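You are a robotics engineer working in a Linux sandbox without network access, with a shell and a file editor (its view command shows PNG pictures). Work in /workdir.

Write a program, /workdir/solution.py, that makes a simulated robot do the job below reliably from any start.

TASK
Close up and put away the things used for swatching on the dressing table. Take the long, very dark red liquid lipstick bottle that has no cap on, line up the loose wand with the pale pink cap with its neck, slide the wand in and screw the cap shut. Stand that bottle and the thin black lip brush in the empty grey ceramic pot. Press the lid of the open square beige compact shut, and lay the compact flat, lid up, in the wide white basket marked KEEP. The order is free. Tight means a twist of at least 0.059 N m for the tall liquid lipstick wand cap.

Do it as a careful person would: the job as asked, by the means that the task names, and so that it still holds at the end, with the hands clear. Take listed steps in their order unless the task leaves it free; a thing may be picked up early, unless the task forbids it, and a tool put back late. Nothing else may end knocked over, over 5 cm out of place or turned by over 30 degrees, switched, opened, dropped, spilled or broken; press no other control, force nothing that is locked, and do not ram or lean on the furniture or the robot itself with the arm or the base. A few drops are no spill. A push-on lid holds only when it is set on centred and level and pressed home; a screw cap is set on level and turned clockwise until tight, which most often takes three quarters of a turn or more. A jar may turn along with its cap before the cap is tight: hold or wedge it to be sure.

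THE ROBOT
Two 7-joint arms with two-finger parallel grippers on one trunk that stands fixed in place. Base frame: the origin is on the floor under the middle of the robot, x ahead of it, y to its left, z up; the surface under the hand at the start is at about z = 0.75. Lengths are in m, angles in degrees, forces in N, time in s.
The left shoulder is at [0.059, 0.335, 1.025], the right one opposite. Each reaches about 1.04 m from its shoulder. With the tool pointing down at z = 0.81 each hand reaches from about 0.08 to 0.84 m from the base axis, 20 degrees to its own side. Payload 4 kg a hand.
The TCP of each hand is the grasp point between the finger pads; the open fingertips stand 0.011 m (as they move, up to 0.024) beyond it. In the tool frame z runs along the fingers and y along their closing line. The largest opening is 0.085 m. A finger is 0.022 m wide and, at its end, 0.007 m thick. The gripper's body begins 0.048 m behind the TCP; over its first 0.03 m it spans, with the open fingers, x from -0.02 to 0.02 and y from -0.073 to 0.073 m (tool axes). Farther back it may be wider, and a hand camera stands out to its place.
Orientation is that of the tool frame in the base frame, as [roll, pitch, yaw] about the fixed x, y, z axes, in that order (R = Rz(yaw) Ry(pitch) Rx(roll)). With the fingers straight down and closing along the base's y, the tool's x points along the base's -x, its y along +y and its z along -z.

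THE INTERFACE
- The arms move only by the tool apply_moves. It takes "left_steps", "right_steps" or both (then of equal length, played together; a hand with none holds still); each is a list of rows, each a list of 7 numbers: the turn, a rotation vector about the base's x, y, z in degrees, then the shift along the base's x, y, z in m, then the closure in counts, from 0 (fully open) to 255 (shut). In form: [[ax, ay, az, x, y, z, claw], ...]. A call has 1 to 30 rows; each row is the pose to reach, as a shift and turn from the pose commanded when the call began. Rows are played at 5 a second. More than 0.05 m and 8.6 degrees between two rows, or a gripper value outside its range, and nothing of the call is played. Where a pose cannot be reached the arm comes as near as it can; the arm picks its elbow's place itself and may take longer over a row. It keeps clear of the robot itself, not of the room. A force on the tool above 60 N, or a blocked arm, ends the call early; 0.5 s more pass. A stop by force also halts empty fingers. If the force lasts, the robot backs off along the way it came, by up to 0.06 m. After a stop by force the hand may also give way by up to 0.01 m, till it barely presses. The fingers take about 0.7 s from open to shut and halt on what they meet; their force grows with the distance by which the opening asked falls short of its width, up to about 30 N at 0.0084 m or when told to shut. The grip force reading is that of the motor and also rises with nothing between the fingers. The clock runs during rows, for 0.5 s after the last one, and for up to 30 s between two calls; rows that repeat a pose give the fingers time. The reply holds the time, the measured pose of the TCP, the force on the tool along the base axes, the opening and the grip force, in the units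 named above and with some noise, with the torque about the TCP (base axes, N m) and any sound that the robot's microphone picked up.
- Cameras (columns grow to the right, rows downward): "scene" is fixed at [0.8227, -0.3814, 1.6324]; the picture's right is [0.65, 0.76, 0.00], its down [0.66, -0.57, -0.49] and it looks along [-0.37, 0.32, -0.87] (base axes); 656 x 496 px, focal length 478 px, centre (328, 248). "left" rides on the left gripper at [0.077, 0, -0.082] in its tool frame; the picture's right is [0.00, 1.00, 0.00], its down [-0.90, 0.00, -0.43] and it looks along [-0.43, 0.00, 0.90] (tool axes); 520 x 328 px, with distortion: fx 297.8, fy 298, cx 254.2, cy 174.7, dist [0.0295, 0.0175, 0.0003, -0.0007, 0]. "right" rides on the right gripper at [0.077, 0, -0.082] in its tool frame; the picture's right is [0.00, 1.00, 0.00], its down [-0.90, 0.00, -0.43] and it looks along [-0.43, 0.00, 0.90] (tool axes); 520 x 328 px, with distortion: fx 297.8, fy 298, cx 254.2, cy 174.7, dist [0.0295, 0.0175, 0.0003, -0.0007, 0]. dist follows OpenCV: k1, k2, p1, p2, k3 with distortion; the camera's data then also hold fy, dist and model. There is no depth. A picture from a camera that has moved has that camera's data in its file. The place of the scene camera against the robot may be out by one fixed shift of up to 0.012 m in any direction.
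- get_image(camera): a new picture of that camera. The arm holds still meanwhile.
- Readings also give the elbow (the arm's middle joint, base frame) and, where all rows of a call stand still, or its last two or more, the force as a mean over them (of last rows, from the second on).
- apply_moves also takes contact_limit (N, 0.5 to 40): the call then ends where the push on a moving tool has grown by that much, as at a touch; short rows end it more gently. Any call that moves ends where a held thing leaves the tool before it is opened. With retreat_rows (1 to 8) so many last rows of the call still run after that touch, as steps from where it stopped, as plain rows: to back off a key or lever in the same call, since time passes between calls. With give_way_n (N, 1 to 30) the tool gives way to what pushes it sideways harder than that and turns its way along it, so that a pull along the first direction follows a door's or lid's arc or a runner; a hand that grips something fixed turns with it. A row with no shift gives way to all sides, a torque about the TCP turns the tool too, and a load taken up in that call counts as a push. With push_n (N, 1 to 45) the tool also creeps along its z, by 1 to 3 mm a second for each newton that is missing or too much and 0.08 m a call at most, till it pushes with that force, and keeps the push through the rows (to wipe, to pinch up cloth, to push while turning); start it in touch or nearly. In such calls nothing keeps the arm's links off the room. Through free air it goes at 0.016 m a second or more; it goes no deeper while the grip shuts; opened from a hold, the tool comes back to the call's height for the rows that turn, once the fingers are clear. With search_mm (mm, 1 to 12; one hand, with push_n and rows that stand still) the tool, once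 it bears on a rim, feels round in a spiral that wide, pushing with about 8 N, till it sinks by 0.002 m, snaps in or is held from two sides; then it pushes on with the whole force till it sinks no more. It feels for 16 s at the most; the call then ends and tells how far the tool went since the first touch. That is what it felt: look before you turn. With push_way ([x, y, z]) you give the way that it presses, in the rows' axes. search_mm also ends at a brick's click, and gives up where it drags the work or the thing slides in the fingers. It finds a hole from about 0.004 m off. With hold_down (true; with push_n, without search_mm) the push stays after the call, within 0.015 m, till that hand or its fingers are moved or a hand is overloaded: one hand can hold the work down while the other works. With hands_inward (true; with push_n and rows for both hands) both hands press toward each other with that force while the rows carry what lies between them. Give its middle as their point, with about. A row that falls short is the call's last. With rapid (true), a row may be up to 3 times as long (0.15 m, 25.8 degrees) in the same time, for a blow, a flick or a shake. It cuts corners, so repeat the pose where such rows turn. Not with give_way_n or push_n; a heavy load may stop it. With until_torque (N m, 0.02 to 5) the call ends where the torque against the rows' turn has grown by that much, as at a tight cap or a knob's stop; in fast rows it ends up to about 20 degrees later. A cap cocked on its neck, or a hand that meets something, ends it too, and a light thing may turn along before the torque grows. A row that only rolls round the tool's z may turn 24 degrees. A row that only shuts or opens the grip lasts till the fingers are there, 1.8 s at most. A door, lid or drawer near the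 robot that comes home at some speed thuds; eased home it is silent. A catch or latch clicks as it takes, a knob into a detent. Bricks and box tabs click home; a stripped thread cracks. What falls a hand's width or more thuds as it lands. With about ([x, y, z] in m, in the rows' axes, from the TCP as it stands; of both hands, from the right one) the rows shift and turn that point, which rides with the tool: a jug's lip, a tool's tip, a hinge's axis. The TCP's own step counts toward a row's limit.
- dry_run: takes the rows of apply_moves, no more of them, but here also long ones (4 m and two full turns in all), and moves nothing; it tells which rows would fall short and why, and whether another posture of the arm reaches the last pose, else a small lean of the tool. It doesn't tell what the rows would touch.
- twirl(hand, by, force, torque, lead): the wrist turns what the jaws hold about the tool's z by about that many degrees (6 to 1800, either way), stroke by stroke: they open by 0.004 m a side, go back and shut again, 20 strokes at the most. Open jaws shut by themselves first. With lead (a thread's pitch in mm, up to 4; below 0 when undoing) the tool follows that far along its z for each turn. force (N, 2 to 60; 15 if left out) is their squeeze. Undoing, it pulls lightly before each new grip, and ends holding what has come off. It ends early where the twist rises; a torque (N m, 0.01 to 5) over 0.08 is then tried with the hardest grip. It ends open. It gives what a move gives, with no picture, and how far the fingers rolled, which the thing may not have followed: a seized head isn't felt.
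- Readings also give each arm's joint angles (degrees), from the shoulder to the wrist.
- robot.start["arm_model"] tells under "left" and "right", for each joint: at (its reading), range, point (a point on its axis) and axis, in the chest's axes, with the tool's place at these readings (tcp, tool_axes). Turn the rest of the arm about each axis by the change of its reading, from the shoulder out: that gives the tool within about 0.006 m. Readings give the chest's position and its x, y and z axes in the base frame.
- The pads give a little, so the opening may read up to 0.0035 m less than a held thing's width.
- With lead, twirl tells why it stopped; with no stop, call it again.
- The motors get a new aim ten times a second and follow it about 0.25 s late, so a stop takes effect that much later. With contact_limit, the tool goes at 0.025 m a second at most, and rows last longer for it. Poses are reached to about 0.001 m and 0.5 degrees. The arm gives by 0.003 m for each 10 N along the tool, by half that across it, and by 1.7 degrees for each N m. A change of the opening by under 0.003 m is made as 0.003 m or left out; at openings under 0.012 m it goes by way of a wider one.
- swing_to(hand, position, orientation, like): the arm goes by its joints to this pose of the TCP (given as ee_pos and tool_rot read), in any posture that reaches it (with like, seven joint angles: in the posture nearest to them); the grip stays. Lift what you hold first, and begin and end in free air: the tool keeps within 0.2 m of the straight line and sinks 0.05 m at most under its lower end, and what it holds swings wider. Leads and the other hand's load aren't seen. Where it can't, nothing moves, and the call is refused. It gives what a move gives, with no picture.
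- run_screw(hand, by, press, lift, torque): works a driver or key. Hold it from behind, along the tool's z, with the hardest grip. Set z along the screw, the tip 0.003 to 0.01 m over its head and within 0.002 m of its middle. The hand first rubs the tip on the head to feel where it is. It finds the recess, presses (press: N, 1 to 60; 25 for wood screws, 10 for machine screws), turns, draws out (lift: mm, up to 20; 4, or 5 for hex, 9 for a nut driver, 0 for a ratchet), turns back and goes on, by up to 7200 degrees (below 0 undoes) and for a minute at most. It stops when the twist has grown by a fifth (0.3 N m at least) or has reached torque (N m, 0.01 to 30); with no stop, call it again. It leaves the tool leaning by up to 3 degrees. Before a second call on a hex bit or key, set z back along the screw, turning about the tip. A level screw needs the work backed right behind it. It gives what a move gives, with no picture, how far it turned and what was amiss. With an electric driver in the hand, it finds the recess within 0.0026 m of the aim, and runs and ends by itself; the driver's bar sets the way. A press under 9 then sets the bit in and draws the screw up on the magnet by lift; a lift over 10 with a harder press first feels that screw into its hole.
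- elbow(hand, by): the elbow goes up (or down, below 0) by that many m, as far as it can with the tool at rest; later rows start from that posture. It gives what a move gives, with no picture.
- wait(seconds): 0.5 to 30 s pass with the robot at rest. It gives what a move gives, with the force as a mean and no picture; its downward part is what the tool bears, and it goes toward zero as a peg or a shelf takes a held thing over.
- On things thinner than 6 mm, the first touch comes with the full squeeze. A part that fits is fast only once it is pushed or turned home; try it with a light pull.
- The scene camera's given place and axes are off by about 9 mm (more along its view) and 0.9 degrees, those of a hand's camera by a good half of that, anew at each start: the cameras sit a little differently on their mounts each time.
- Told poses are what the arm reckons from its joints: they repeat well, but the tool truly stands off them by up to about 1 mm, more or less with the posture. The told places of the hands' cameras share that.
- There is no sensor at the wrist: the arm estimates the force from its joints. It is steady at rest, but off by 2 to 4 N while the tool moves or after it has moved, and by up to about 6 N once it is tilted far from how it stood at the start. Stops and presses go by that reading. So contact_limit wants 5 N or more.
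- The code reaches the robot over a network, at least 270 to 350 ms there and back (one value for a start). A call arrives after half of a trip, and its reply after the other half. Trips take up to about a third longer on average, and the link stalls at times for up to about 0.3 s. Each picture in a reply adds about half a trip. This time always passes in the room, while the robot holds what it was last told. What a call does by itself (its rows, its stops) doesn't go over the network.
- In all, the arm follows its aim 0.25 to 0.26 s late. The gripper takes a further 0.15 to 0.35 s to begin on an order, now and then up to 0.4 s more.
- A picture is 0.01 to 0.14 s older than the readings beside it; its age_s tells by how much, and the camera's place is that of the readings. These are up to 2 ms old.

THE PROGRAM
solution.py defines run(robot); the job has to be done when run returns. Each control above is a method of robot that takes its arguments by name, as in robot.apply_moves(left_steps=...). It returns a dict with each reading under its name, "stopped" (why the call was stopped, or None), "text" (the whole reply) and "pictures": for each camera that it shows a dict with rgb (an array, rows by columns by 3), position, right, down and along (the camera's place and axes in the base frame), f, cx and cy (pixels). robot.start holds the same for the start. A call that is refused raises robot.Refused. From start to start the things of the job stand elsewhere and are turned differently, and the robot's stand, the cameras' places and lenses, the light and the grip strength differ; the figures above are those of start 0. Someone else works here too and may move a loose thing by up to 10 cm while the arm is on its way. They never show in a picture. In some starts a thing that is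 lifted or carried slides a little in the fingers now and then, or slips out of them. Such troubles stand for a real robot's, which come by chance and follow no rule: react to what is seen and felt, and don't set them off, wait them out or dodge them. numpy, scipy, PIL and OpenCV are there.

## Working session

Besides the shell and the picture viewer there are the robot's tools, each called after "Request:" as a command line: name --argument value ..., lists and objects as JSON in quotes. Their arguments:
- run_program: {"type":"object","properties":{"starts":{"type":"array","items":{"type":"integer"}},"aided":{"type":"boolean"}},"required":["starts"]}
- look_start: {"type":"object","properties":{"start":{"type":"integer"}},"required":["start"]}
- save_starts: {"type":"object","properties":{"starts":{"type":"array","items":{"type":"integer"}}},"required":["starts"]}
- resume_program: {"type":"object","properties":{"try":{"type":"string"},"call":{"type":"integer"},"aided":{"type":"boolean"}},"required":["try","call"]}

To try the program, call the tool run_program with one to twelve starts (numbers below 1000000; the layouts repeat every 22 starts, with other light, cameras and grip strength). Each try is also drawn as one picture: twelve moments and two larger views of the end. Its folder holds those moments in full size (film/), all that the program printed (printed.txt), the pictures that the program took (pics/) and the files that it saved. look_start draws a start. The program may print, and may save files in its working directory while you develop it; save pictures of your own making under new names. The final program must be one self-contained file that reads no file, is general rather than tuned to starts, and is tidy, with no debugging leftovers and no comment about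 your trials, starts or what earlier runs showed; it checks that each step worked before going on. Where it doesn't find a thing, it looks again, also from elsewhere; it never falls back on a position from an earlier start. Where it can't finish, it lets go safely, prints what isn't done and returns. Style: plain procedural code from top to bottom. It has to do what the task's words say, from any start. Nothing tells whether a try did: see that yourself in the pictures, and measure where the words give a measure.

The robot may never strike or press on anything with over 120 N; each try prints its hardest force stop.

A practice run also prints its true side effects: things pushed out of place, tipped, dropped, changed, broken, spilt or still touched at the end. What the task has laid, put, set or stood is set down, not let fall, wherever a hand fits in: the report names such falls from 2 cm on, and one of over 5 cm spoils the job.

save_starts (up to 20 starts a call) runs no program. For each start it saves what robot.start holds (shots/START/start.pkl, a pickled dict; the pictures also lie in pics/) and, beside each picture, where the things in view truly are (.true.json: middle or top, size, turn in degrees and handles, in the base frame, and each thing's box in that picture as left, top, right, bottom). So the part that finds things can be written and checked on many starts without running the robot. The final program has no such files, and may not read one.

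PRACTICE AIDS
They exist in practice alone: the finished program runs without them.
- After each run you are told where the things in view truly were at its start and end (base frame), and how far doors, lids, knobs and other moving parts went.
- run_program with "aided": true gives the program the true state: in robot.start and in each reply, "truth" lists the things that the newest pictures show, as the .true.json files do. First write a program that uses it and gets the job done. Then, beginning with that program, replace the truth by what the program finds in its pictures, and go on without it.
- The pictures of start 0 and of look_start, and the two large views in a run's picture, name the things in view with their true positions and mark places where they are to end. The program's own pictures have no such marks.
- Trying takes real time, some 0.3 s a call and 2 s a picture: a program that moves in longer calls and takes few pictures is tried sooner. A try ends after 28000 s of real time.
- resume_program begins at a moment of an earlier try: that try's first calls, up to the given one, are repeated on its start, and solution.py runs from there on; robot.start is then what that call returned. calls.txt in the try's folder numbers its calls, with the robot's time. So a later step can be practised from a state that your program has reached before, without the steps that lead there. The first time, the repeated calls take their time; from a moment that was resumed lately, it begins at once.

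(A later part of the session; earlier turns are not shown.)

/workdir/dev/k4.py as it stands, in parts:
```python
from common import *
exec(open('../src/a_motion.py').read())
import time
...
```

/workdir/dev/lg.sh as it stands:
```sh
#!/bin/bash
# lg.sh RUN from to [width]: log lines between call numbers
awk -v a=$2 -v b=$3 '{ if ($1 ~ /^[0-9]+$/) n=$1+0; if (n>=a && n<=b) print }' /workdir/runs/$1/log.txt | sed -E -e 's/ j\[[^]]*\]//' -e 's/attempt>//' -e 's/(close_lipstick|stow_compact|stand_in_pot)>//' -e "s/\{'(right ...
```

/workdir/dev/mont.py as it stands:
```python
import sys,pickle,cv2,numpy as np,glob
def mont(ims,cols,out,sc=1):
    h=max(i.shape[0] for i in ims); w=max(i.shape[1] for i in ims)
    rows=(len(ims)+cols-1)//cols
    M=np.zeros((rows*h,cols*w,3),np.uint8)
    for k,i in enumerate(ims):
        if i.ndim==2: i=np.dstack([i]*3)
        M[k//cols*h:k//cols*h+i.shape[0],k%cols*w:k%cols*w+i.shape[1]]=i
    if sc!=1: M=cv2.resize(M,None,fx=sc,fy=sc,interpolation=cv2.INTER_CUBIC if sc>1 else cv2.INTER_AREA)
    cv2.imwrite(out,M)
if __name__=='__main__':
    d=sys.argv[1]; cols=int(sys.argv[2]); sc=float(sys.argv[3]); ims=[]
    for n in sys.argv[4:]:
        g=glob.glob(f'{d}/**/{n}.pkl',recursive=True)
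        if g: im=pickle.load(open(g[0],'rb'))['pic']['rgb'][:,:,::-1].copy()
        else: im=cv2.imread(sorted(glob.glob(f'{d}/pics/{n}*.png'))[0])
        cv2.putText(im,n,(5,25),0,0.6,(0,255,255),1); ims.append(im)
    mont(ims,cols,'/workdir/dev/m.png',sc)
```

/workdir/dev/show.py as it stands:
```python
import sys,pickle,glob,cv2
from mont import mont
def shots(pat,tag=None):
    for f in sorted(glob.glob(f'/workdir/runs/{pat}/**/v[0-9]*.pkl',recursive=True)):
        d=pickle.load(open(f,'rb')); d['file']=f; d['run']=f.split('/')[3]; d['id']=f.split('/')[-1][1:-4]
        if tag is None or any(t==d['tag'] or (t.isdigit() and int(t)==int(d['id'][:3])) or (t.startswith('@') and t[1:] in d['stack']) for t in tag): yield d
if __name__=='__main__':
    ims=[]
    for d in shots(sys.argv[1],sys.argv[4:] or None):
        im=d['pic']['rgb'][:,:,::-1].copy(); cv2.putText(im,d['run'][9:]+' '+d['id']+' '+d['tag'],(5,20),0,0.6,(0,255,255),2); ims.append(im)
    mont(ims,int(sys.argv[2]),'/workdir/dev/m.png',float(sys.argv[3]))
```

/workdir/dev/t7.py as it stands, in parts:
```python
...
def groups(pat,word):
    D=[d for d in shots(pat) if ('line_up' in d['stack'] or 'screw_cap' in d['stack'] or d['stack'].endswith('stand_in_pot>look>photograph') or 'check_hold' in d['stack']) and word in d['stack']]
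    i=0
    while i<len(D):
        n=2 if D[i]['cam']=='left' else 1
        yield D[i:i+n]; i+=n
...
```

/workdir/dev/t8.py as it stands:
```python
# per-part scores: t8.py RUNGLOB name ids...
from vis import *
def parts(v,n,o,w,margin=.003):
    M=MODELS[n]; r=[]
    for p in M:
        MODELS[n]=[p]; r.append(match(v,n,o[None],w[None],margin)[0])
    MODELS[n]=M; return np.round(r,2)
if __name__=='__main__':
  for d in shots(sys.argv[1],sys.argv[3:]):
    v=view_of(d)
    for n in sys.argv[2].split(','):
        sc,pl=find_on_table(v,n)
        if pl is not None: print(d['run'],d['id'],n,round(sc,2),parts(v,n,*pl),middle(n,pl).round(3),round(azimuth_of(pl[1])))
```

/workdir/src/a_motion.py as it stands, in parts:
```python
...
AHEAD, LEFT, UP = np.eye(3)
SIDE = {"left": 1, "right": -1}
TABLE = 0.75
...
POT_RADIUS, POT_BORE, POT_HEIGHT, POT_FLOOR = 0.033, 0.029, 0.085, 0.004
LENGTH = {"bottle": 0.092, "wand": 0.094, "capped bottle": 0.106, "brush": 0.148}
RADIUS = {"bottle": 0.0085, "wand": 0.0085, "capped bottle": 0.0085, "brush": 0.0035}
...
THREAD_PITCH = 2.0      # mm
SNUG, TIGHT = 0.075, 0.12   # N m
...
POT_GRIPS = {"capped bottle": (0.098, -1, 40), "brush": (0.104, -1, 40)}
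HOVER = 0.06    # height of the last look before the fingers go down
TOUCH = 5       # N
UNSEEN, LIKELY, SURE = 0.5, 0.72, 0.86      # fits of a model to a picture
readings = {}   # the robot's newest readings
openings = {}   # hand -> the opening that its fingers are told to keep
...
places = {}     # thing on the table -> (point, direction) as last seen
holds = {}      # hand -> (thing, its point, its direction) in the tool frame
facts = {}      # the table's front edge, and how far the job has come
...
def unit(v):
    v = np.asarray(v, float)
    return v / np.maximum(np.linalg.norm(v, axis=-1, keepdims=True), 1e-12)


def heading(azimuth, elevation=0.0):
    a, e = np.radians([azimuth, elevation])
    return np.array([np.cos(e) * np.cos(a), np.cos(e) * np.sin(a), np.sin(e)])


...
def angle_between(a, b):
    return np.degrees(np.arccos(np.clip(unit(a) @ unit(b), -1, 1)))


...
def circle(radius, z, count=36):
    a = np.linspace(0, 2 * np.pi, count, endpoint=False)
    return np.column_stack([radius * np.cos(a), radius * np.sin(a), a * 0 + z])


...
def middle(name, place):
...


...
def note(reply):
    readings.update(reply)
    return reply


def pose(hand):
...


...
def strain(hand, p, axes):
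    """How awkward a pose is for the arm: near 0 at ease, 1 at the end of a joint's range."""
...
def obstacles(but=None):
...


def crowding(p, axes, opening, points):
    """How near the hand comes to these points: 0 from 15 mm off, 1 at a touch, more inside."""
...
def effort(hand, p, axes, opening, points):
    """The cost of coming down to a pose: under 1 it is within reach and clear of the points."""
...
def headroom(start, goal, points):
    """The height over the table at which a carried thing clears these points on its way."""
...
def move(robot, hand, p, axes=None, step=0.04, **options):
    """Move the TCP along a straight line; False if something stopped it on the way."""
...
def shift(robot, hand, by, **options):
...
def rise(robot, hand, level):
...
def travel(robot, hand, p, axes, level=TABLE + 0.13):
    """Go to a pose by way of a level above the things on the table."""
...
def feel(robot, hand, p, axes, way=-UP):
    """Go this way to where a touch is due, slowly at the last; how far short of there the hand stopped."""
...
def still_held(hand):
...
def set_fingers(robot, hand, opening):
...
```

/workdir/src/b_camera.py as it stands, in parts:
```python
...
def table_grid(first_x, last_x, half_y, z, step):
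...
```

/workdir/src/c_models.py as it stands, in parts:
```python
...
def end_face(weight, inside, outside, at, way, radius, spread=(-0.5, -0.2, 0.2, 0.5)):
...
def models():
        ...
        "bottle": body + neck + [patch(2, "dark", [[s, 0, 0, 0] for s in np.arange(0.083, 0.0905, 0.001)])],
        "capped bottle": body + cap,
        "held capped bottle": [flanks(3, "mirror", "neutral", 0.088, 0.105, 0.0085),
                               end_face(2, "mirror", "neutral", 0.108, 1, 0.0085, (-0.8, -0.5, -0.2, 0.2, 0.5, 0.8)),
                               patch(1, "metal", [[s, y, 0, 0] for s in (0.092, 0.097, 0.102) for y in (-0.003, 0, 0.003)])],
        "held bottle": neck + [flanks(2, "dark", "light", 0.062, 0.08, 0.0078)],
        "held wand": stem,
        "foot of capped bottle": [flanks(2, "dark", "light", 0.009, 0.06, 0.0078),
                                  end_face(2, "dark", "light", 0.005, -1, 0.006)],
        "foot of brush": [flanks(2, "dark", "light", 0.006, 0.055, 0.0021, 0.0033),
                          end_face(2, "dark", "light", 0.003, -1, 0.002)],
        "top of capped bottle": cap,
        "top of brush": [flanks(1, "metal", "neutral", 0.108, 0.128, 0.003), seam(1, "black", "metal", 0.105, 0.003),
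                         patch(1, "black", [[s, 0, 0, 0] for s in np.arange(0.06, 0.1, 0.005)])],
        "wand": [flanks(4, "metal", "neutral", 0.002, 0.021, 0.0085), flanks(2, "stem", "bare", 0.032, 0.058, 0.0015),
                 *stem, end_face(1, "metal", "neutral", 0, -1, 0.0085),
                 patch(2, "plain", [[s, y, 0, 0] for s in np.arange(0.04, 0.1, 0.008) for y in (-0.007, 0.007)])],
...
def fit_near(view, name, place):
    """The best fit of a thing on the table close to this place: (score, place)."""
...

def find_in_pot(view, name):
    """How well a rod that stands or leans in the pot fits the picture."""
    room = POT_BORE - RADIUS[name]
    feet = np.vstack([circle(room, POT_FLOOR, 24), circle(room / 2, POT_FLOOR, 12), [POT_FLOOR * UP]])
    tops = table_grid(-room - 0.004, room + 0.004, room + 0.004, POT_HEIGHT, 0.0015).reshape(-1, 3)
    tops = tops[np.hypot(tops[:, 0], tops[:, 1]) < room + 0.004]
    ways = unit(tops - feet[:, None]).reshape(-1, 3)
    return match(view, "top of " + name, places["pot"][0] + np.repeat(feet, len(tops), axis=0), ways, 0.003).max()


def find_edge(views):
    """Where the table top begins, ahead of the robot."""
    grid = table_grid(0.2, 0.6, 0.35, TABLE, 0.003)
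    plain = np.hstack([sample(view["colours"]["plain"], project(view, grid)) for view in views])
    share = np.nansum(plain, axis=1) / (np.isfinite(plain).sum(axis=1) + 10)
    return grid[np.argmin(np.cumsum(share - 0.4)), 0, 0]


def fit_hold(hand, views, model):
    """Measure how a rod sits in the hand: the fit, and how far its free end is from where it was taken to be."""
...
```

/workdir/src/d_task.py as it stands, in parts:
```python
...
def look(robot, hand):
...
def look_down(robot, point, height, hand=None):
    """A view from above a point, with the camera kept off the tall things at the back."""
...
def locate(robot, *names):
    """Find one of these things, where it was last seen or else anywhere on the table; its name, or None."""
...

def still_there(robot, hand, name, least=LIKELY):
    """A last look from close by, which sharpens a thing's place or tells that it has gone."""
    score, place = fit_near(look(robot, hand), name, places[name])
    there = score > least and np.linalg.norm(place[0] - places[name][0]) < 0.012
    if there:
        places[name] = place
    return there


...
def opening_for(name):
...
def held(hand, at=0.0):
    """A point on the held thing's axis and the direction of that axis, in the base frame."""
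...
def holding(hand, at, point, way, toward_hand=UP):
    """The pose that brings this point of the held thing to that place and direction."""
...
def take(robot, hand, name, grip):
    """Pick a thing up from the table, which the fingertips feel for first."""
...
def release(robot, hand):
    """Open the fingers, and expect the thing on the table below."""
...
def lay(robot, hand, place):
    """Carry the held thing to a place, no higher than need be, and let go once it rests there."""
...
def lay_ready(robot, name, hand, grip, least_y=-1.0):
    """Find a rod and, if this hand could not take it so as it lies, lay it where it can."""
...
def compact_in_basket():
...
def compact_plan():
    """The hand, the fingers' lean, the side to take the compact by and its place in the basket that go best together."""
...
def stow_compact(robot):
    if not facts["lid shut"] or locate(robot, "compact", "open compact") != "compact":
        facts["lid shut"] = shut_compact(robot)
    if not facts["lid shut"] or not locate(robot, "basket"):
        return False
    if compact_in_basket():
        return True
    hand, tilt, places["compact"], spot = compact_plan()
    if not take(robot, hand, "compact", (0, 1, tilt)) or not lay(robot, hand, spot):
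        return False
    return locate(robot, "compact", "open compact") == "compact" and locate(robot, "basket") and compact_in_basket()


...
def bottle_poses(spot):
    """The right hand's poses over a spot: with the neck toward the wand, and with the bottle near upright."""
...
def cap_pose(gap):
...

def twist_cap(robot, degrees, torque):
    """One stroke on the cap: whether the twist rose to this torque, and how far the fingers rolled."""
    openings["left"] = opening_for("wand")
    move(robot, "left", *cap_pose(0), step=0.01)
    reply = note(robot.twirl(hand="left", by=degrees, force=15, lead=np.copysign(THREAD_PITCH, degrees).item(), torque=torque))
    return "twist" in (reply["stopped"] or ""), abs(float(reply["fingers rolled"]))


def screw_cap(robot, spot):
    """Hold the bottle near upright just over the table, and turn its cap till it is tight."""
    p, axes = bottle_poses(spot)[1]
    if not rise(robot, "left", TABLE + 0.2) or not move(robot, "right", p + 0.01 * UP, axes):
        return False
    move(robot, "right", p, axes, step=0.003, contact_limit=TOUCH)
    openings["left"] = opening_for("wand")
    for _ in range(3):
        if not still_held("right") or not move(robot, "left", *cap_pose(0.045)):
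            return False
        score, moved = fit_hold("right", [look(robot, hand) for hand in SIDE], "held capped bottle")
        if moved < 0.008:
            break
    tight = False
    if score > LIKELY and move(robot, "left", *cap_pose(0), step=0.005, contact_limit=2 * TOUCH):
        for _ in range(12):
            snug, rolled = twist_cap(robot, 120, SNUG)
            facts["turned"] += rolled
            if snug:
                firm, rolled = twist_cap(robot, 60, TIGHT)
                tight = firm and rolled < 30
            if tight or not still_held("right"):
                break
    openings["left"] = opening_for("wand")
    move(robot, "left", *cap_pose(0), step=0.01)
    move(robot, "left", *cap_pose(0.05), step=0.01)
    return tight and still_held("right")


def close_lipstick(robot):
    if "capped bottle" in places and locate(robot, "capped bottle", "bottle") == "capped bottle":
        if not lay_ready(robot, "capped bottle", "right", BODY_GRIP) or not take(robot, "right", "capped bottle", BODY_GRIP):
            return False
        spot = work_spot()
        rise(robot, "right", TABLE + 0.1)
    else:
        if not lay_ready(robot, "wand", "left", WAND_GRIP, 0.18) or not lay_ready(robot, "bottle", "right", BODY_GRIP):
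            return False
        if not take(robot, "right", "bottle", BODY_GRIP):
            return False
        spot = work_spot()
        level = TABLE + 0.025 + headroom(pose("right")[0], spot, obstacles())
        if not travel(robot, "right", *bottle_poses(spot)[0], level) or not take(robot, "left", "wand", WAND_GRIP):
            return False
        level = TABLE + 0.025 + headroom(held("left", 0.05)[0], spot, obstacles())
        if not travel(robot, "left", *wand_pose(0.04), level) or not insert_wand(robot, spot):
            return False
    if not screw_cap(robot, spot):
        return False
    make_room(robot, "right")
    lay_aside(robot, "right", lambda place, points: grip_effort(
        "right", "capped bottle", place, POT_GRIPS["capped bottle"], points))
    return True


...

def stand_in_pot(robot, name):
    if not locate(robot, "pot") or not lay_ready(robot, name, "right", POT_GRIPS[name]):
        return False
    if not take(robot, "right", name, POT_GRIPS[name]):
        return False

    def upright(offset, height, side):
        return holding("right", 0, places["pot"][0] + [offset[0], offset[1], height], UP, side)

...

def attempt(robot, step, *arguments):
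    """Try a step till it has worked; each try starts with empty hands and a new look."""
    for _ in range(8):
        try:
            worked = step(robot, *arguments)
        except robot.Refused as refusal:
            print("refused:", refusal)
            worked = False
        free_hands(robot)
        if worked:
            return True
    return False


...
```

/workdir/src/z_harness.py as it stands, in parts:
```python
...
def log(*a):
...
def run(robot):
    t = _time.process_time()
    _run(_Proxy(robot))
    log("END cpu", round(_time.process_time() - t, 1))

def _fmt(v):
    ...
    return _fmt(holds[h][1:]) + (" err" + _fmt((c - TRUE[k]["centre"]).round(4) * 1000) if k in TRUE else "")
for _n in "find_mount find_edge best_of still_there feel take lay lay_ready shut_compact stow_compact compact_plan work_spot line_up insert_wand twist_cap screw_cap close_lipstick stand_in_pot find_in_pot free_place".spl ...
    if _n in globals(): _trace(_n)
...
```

View /workdir/dev/m.png

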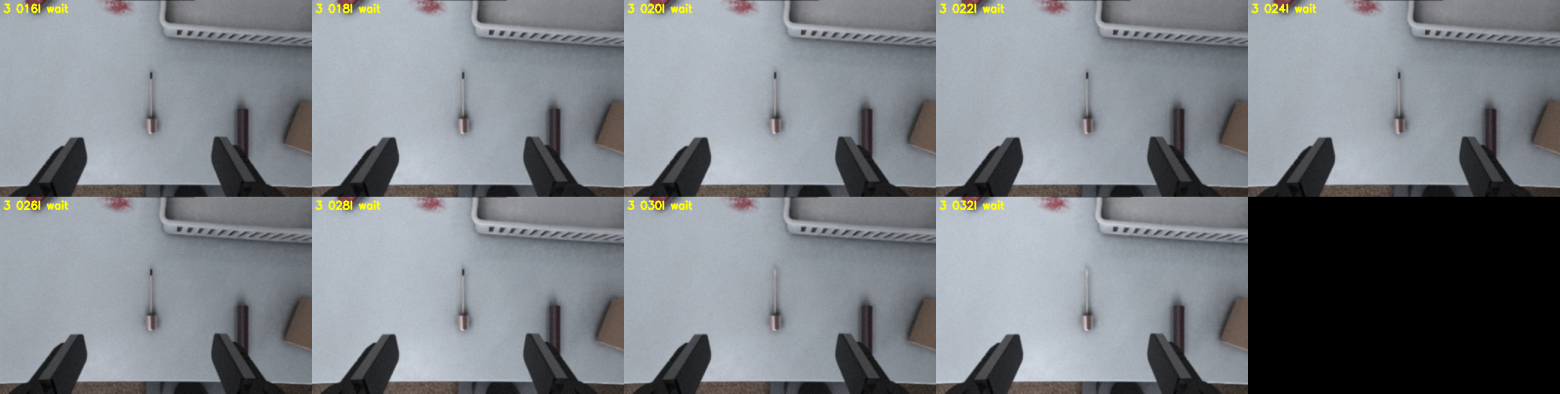

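```bash
cd /workdir/dev && ./lg.sh 014_start0 128 128; grep -nE "= (fit_hold|line_up|twist|stand|find_in|fit_near \(.,pot)" ../runs/014_start3/log.txt | cut -c1-150 | head -30; n=$(grep -B3 "foot of brush" ../runs/014_start3/log.txt | grep PIC | head -1 | awk '{print $1}'); ./lg.sh 014_start3 $n $((n+11)) | grep -v "^ ="; python3 show.py '014*' 4 .8 '@stand_in_pot>look>' '@stand_in_pot>look_down'
```

```text
128 t312 r lay_aside>lay>travel p[.4942,-.1035,.7922] F[-.3,.2,-.3] w.0/23.7 STOP:stopped in row 16 (right hand): the held thing left the tool bot((.505,-.106,.758),-135.0,90) wand((.495,-.097,.758),47.0,90)
 = lay (.,right,([.5339,-.1265,.7585],[-.866,.5,.0])) -> False 
 = close_lipstick (.) -> True 
159:    = fit_hold (left,(.,.),held wand) -> (0.8954,0.0039) ([-0.0144,0.0002,0.0117],[0.7906,0.0019,0.6123]) err[0.3,0.6,1.5]
160:    = fit_hold (right,(.,.),held bottle) -> (0.9194,0.0029) ([-0.0429,0.0004,0.0169],[0.9998,0.015,0.0091]) err[0.7,0.2,1.1]
164:    = fit_hold (left,(.,.),held wand) -> (0.9606,0.0008) ([-0.0135,0.0003,0.0104],[0.7754,0.0037,0.6314]) err[0.3,1.1,1.8]
165:    = fit_hold (right,(.,.),held bottle) -> (0.9844,0.0002) ([-0.043,0.0004,0.0161],[0.9997,0.0131,0.0185]) err[0.8,-0.0,1.3]
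166:    = line_up (.,[0.478,-0.08,0.75]) -> True 
181:    = fit_hold (right,(.,.),held capped bottle) -> (0.8275,0.0011) ([-0.0434,0.0005,0.0154],[0.9995,0.0056,0.0316]) err[1.1,-1.5,-0.0]
185:    = twist_cap (.,120,0.0750) -> (False,120.0000) 
188:    = twist_cap (.,120,0.0750) -> (False,120.0000) 
191:    = twist_cap (.,120,0.0750) -> (False,120.0000) 
194:    = twist_cap (.,120,0.0750) -> (False,120.0000) 
197:    = twist_cap (.,120,0.0750) -> (True,42.0000) 
200:    = twist_cap (.,60,0.1200) -> (True,2.0000) 
240:    = fit_hold (right,(.),foot of capped bottle) -> (0.9245,0.0047) ([0.0682,0.0009,0.0871],[-0.7402,-0.0112,-0.6723]) err[2.3,-0.5,-5.0]
241:    = fit_near (.,pot,([0.6188,-0.1432,0.75],[0.9991,-0.0425,0.0])) -> (0.7974,([0.621,-0.1442,0.75],[0.9995,-0.0312,0.0]))
252:    = find_in_pot (.,capped bottle) -> 0.9012 
253:    = stand_in_pot (.,capped bottle) -> True 
299:    = fit_hold (right,(.),foot of brush) -> (0.8912,0.0037) ([0.0698,0.0004,0.0865],[-0.7794,-0.0056,-0.6265]) err[-0.1,-0.2,1.9]
300:    = fit_near (.,pot,([0.618,-0.1442,0.75],[0.9287,0.3709,0.0])) -> (0.7800,([0.6193,-0.1442,0.75],[0.9136,0.4066,0.0]))
311:    = find_in_pot (.,brush) -> 0.7164 
312:    = stand_in_pot (.,brush) -> False 
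340:    = stand_in_pot (.,brush) -> False 
368:    = stand_in_pot (.,brush) -> False 
397:    = stand_in_pot (.,brush) -> False 
425:    = stand_in_pot (.,brush) -> False 
454:    = stand_in_pot (.,brush) -> False 
482:    = stand_in_pot (.,brush) -> False 
511:    = stand_in_pot (.,brush) -> False 
212 PIC right look>photograph 
213 t725 r stand_in_pot p[.5869,-.124,.958] F[-.7,-1.8,-1.4] w.0064/23.7 brush((.611,-.128,.921),69.0,2)
214 t730 r feel p[.5869,-.1241,.872] F[-1.6,-.5,-2.1] w.0064/24.2 brush((.611,-.128,.836),69.0,2)
215 t732 r feel p[.5864,-.1235,.8644] F[-2.4,-2.1,-.5] w.0064/23.7 STOP:F6 brush((.61,-.128,.828),69.0,2)
216 t733 r release>set_fingers p[.5864,-.1236,.8644] F[-2.1,-2.4,-1.4] w.018/.0 bot((.606,-.152,.8),67.0,2) wand((.606,-.152,.813),2.0,2) brush((.599,-.13,.827),69.0,11)
217 t736 r stand_in_pot p[.5318,-.1142,.9081] F[-.7,-1.4,-.3] w.018/.1 bot((.605,-.15,.8),67.0,0) wand((.605,-.15,.813),2.0,0) brush((.599,-.131,.826),60.0,14)
218 t737 r rise p[.5318,-.114,.9602] F[-3.1,-1.3,-1.7] w.018/.0 
219 t742 r look_down>travel p[.5511,-.1414,.9974] F[-1.9,-1.3,-2.8] w.0852/.0 
220 t744 r look_down>travel p[.5535,-.1442,1.0032] F[-1.7,.2,-.5] w.0852/.0 
221 PIC right look_down 
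222 t746 r LOC>travel p[.5834,-.1448,.9722] F[-.8,.2,-2.8] w.0852/.0 
223 PIC right LOC 
```

View /workdir/dev/m.png

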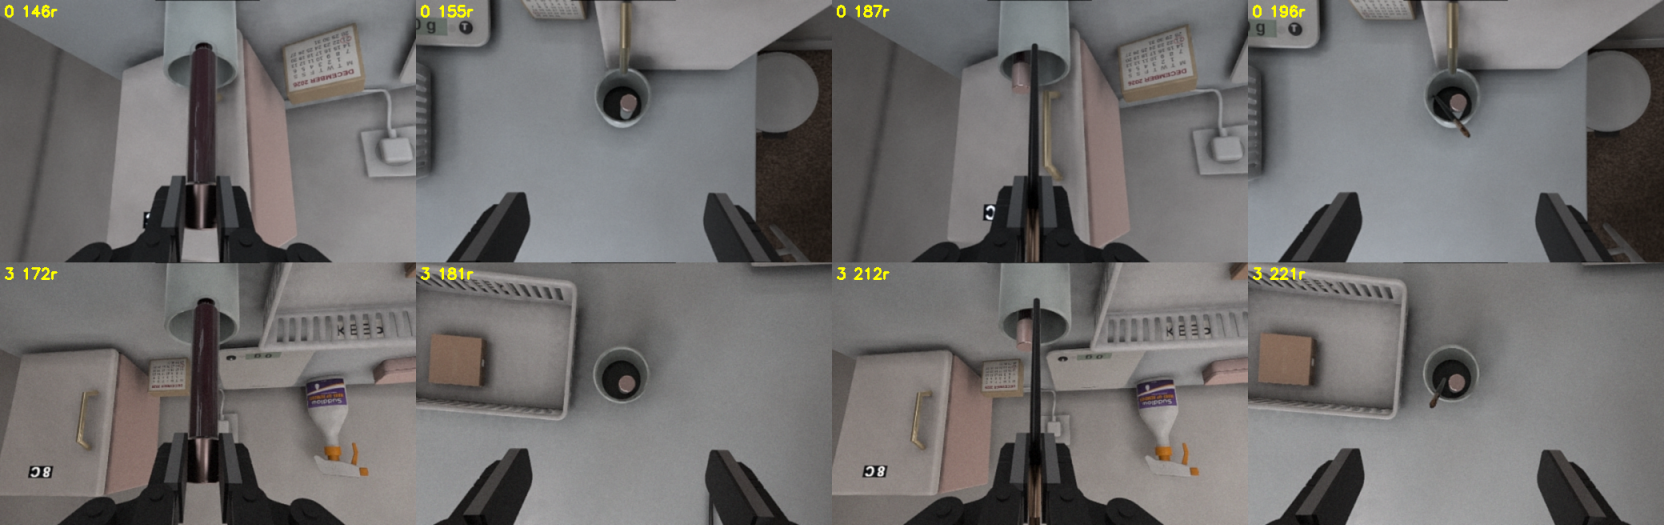

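```bash
cd /workdir
python3 - <<'E'
s=open('src/c_models.py').read()
s=s.replace('end_face(2, "dark", "light", 0.005, -1, 0.006)]','end_face(2, "dark", "light", 0, -1, 0.005)]')
a=s.index('def find_in_pot'); b=s.index('def find_edge')
s=s[:a]+'''def find_in_pot(view, name):
    """The best fit of a rod that stands or leans in the pot: the score, and its top from the pot's middle."""
    room = POT_BORE - RADIUS[name]
    feet = np.vstack([circle(room, POT_FLOOR, 24), circle(room / 2, POT_FLOOR, 12), [POT_FLOOR * UP]])
    mouth = table_grid(-room - 0.004, room + 0.004, room + 0.004, POT_HEIGHT, 0.0015).reshape(-1, 3)
    mouth = mouth[np.hypot(mouth[:, 0], mouth[:, 1]) < room + 0.004]
    ways, feet = unit(mouth - feet[:, None]).reshape(-1, 3), np.repeat(feet, len(mouth), axis=0)
    scores = match(view, "top of " + name, places["pot"][0] + feet, ways, 0.003)
    return scores.max(), (feet + LENGTH[name] * ways)[np.argmax(scores)]


'''+s[b:]
open('src/c_models.py','w').write(s)

s=open('src/d_task.py').read()
a=s.index('def stand_in_pot'); b=s.index('def attempt')
s=s[:a]+'''def seen_in_pot(robot, name):
    """Look at the pot from both sides and from above till the rod shows in it."""
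    for offset in (0.13, -0.13, 0):
        score, top = find_in_pot(look_down(robot, places["pot"][0] + offset * LEFT, 0.38, "right"), name)
        if score > 0.78:
            facts["top of " + name] = top
            return True
    return False


def pot_pose(offset, height, side):
    """The pose with the rod upright, its foot at this offset and height in the pot, and the hand on this side."""
    return holding("right", 0, places["pot"][0] + offset + height * UP, UP, side)


def pot_side():
    points = obstacles("pot")
    return min((heading(yaw) for yaw in range(110, 200, 10)), key=lambda side: (
        effort("right", *pot_pose(0, POT_FLOOR, side), 0.03, points)
        + strain("right", *pot_pose(0.06 * side, OVER_POT, side)) + angle_between(side, -AHEAD) / 100))


def pot_spots(side):
    """Where to stand a rod in the pot, the best first: mid-pot if it is empty, else clear of the lipstick."""
    if "top of capped bottle" not in facts:
        return [-0.005 * side, 0.003 * side]
    top = facts["top of capped bottle"]
    cap = places["pot"][0] + top + np.vstack([circle(RADIUS["bottle"], z, 12) for z in (0, -0.01, -0.02)])
    return sorted(circle(0.016, 0, 10), key=lambda spot: (
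        crowding(*pot_pose(spot, POT_FLOOR, side), 0.012, cap) - 50 * np.linalg.norm((spot - top)[:2])))[:6]


def lower_into_pot(robot, name, side):
    """Lower the rod till it stands on the pot's floor, hidden by the wall; if it can't, bring it back beside the pot."""
    for spot in pot_spots(side):
        if not move(robot, "right", *pot_pose(spot, OVER_POT, side), step=0.02):
            break
        short = feel(robot, "right", *pot_pose(spot, POT_FLOOR, side))
        outside = match(look(robot, "right"), "foot of " + name, *(row[None] for row in held("right")), 0.003)[0] > 0.6
        if short < 0.012 and not outside and still_held("right"):
            return True
        move(robot, "right", *pot_pose(spot, OVER_POT + min(short, 0.03), side), step=0.02)
        if outside or not still_held("right"):
            break
    shift(robot, "right", 0.08 * side)
    return False


def stand_in_pot(robot, name):
    if not locate(robot, "pot"):
        return False
    if not lay_ready(robot, name, "right", POT_GRIPS[name]):
        return name not in places and not holds and seen_in_pot(robot, name)
    if not take(robot, "right", name, POT_GRIPS[name]):
        return False
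    side, as_taken = pot_side(), holds["right"]
    level = TABLE + 0.045 + headroom(held("right", 0.05)[0], places["pot"][0] + 0.12 * side, obstacles())
    if not travel(robot, "right", *pot_pose(0.06 * side, OVER_POT, side), level):
        return False
    view = look(robot, "right")
    score, slid = fit_hold("right", [view], "foot of " + name)
    if score < 0.6 or slid > 0.007 or not still_there(view, "pot", 0.5):
        return False
    holds["right"] = as_taken
    if not lower_into_pot(robot, name, side):
        return False
    release(robot, "right")
    del places[name]
    shift(robot, "right", -0.07 * pose("right")[1][:, 2], step=0.01)
    rise(robot, "right", TABLE + 0.21)
    return seen_in_pot(robot, name)


'''+s[b:]
s=s.replace('''def still_there(robot, hand, name, least=LIKELY):
    """A last look from close by, which sharpens a thing's place or tells that it has gone."""
    score, place = fit_near(look(robot, hand), name, places[name])''','''def still_there(view, name, least=LIKELY):
    """A last view from close by sharpens a thing's place, or tells that it has gone."""
    score, place = fit_near(view, name, places[name])''')
s=s.replace("still_there(robot, hand, name","still_there(look(robot, hand), name")
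s=s.replace('''    if compact_in_basket():
        return True
    hand, tilt, places["compact"], spot = compact_plan()
    if not take(robot, hand, "compact", (0, 1, tilt)) or not lay(robot, hand, spot):
        return False
    return locate(robot, "compact", "open compact") == "compact" and locate(robot, "basket") and compact_in_basket()''','''    hand, tilt, places["compact"], spot = compact_plan()
    if not take(robot, hand, "compact", (0, 1, tilt)) or not lay(robot, hand, spot):
        return False
    return locate(robot, "compact", "open compact") == "compact" and locate(robot, "basket") and compact_in_basket()''')
a=s.index('def twist_cap'); b=s.index('def close_lipstick')
s=s[:a]+'''def twist_cap(robot, degrees, torque):
    """Turn the cap by up to so many degrees; whether the twist rose to this torque."""
    openings["left"] = opening_for("wand")
    move(robot, "left", *cap_pose(0), step=0.01)
    lead = THREAD_PITCH if degrees > 0 else -THREAD_PITCH
    reply = note(robot.twirl(hand="left", by=degrees, force=15, lead=lead, torque=torque))
    facts["turned"] += np.copysign(reply.get("fingers rolled", 0), degrees)
    return "twist" in (reply["stopped"] or "")


def seat_cap(robot):
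    """Push the cap along the bottle till it bears on the neck."""
    set_fingers(robot, "left", 0)
    if readings["left_grip_width"] < RADIUS["wand"]:
        return False
    return not move(robot, "left", *cap_pose(-0.02), step=0.002, contact_limit=TOUCH) and still_held("right")


def tighten_cap(robot):
    """Turn the cap till it stands the full twist; one that binds within three quarters of a turn is cocked."""
    for _ in range(12):
        if twist_cap(robot, 120, SNUG):
            snug_at = facts["turned"]
            if twist_cap(robot, 60, TIGHT) and facts["turned"] - snug_at < 30:
                if facts["turned"] > 270:
                    return True
                twist_cap(robot, -int(facts["turned"]) - 30, 0.3)
                facts["turned"] = 0.0
                return False
        if not still_held("right"):
            break
    return False


def screw_cap(robot, spot):
    """Hold the bottle near upright just over the table, and screw its cap tight."""
    p, axes = bottle_poses(spot)[1]
    if not rise(robot, "left", TABLE + 0.2) or not move(robot, "right", p + 0.01 * UP, axes):
        return False
    move(robot, "right", p, axes, step=0.003, contact_limit=TOUCH)
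    openings["left"] = opening_for("wand")
    for _ in range(3):
        if not still_held("right") or not move(robot, "left", *cap_pose(0.045)):
            return False
        score, moved = fit_hold("right", [look(robot, hand) for hand in SIDE], "held capped bottle")
        if moved < 0.008:
            break
    tight = (score > 0.6 and move(robot, "left", *cap_pose(0), step=0.005, contact_limit=2 * TOUCH)
             and seat_cap(robot) and tighten_cap(robot))
    set_fingers(robot, "left", opening_for("wand"))
    move(robot, "left", *cap_pose(0.05), step=0.01)
    return tight and still_held("right")


'''+s[b:]
s=s.replace('''    return not move(robot, "left", *cap_pose(-0.02), step=0.002, contact_limit=TOUCH) and still_held("right")
''','''    seated = not move(robot, "left", *cap_pose(-0.02), step=0.002, contact_limit=TOUCH)
    set_fingers(robot, "left", opening_for("wand"))
    return seated and still_held("right")
''')
open('src/d_task.py','w').write(s)
s=open('src/a_motion.py').read()
s=s.replace('TOUCH = 5       # N','OVER_POT = POT_HEIGHT + 0.017\nTOUCH = 5       # N')
open('src/a_motion.py','w').write(s)
s=open('src/z_harness.py').read()
s=s.replace('twist_cap screw_cap','twist_cap seat_cap tighten_cap lower_into_pot screw_cap')
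s=s.replace('''    log("END cpu"''','''    log("FACTS", facts.get("turned"))
    log("END cpu"''')
s+='''
_match = match
def match(view, name, o, w, margin, *a, **k):
    r = _match(view, name, o, w, margin, *a, **k)
    if margin == 0.003 and name.startswith("foot"): log("    = outside", name, _fmt(float(r[0])))
    return r
'''
open('src/z_harness.py','w').write(s)
E
./build.sh
cat > dev/sum.py <<'E'
# short digest of runs: sum.py RUNGLOB
import sys,glob,re
for r in sorted(glob.glob(f'/workdir/runs/{sys.argv[1]}'),key=lambda r:(r.split('_')[0],int(r.split('start')[1]))):
    L=open(r+'/log.txt').read().splitlines(); n='0'; st=''; ev=[]; sc=[]; t=''
    for l in L:
        m=re.match(r'\s*(\d+) (t\d+|PIC)',l)
        if m:
            n=m[1]; st=l
            if m[2]!='PIC': t=m[2]
            s=re.search(r'STOP:(?:stopped in row \d+ \(\w+ hand\): )?(.{25})',l)
            if s and not s[1].startswith(('the force on the tool ch','the twist at')): ev.append(f'{n}:STOP({s[1]})')
            continue
        m=re.match(r'\s*= (\w+) (.*) -> (.*)',l)
        if l.strip().startswith('= outside'): sc.append('out'+l.split()[-1][1:4])
        if l.startswith('FACTS'): sc.append('turned '+l.split()[1])
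        if not m: continue
        f,a,res=m.groups(); v=[float(x) for x in re.findall(r'-?\d+\.\d+',res)[:2]]
        if res.startswith(('False','None')) and f not in('twist_cap',): ev.append(f'{n}:{f}')
        if f=='best_of' and 'confirm' in st and v[0]<.9: ev.append(f'{n}:conf({res.split(",")[-1].strip()[:-1]} {v[0]:.2f})')
        if f=='fit_near' and v[0]<(.7 if 'pot' in a or 'open' in a else .82): ev.append(f'{n}:near({a.split(",")[1]} {v[0]:.2f})')
        if f=='fit_hold': sc.append(''.join(w[0] for w in a.split(',')[-1].split())+f'{v[0]:.2f}'[1:]+f'/{v[1]*1000:.0f}')
        if f=='find_in_pot': sc.append('in'+f'{v[0]:.2f}')
    print(r.split('/')[-1],t,open(r+'/printed.txt').read().strip()[-150:],'|',' '.join(sc[:26]),'\n     !',' '.join(ev[:24]),'...' if len(ev)>24 else '')
E
```

```text
(no output)
```

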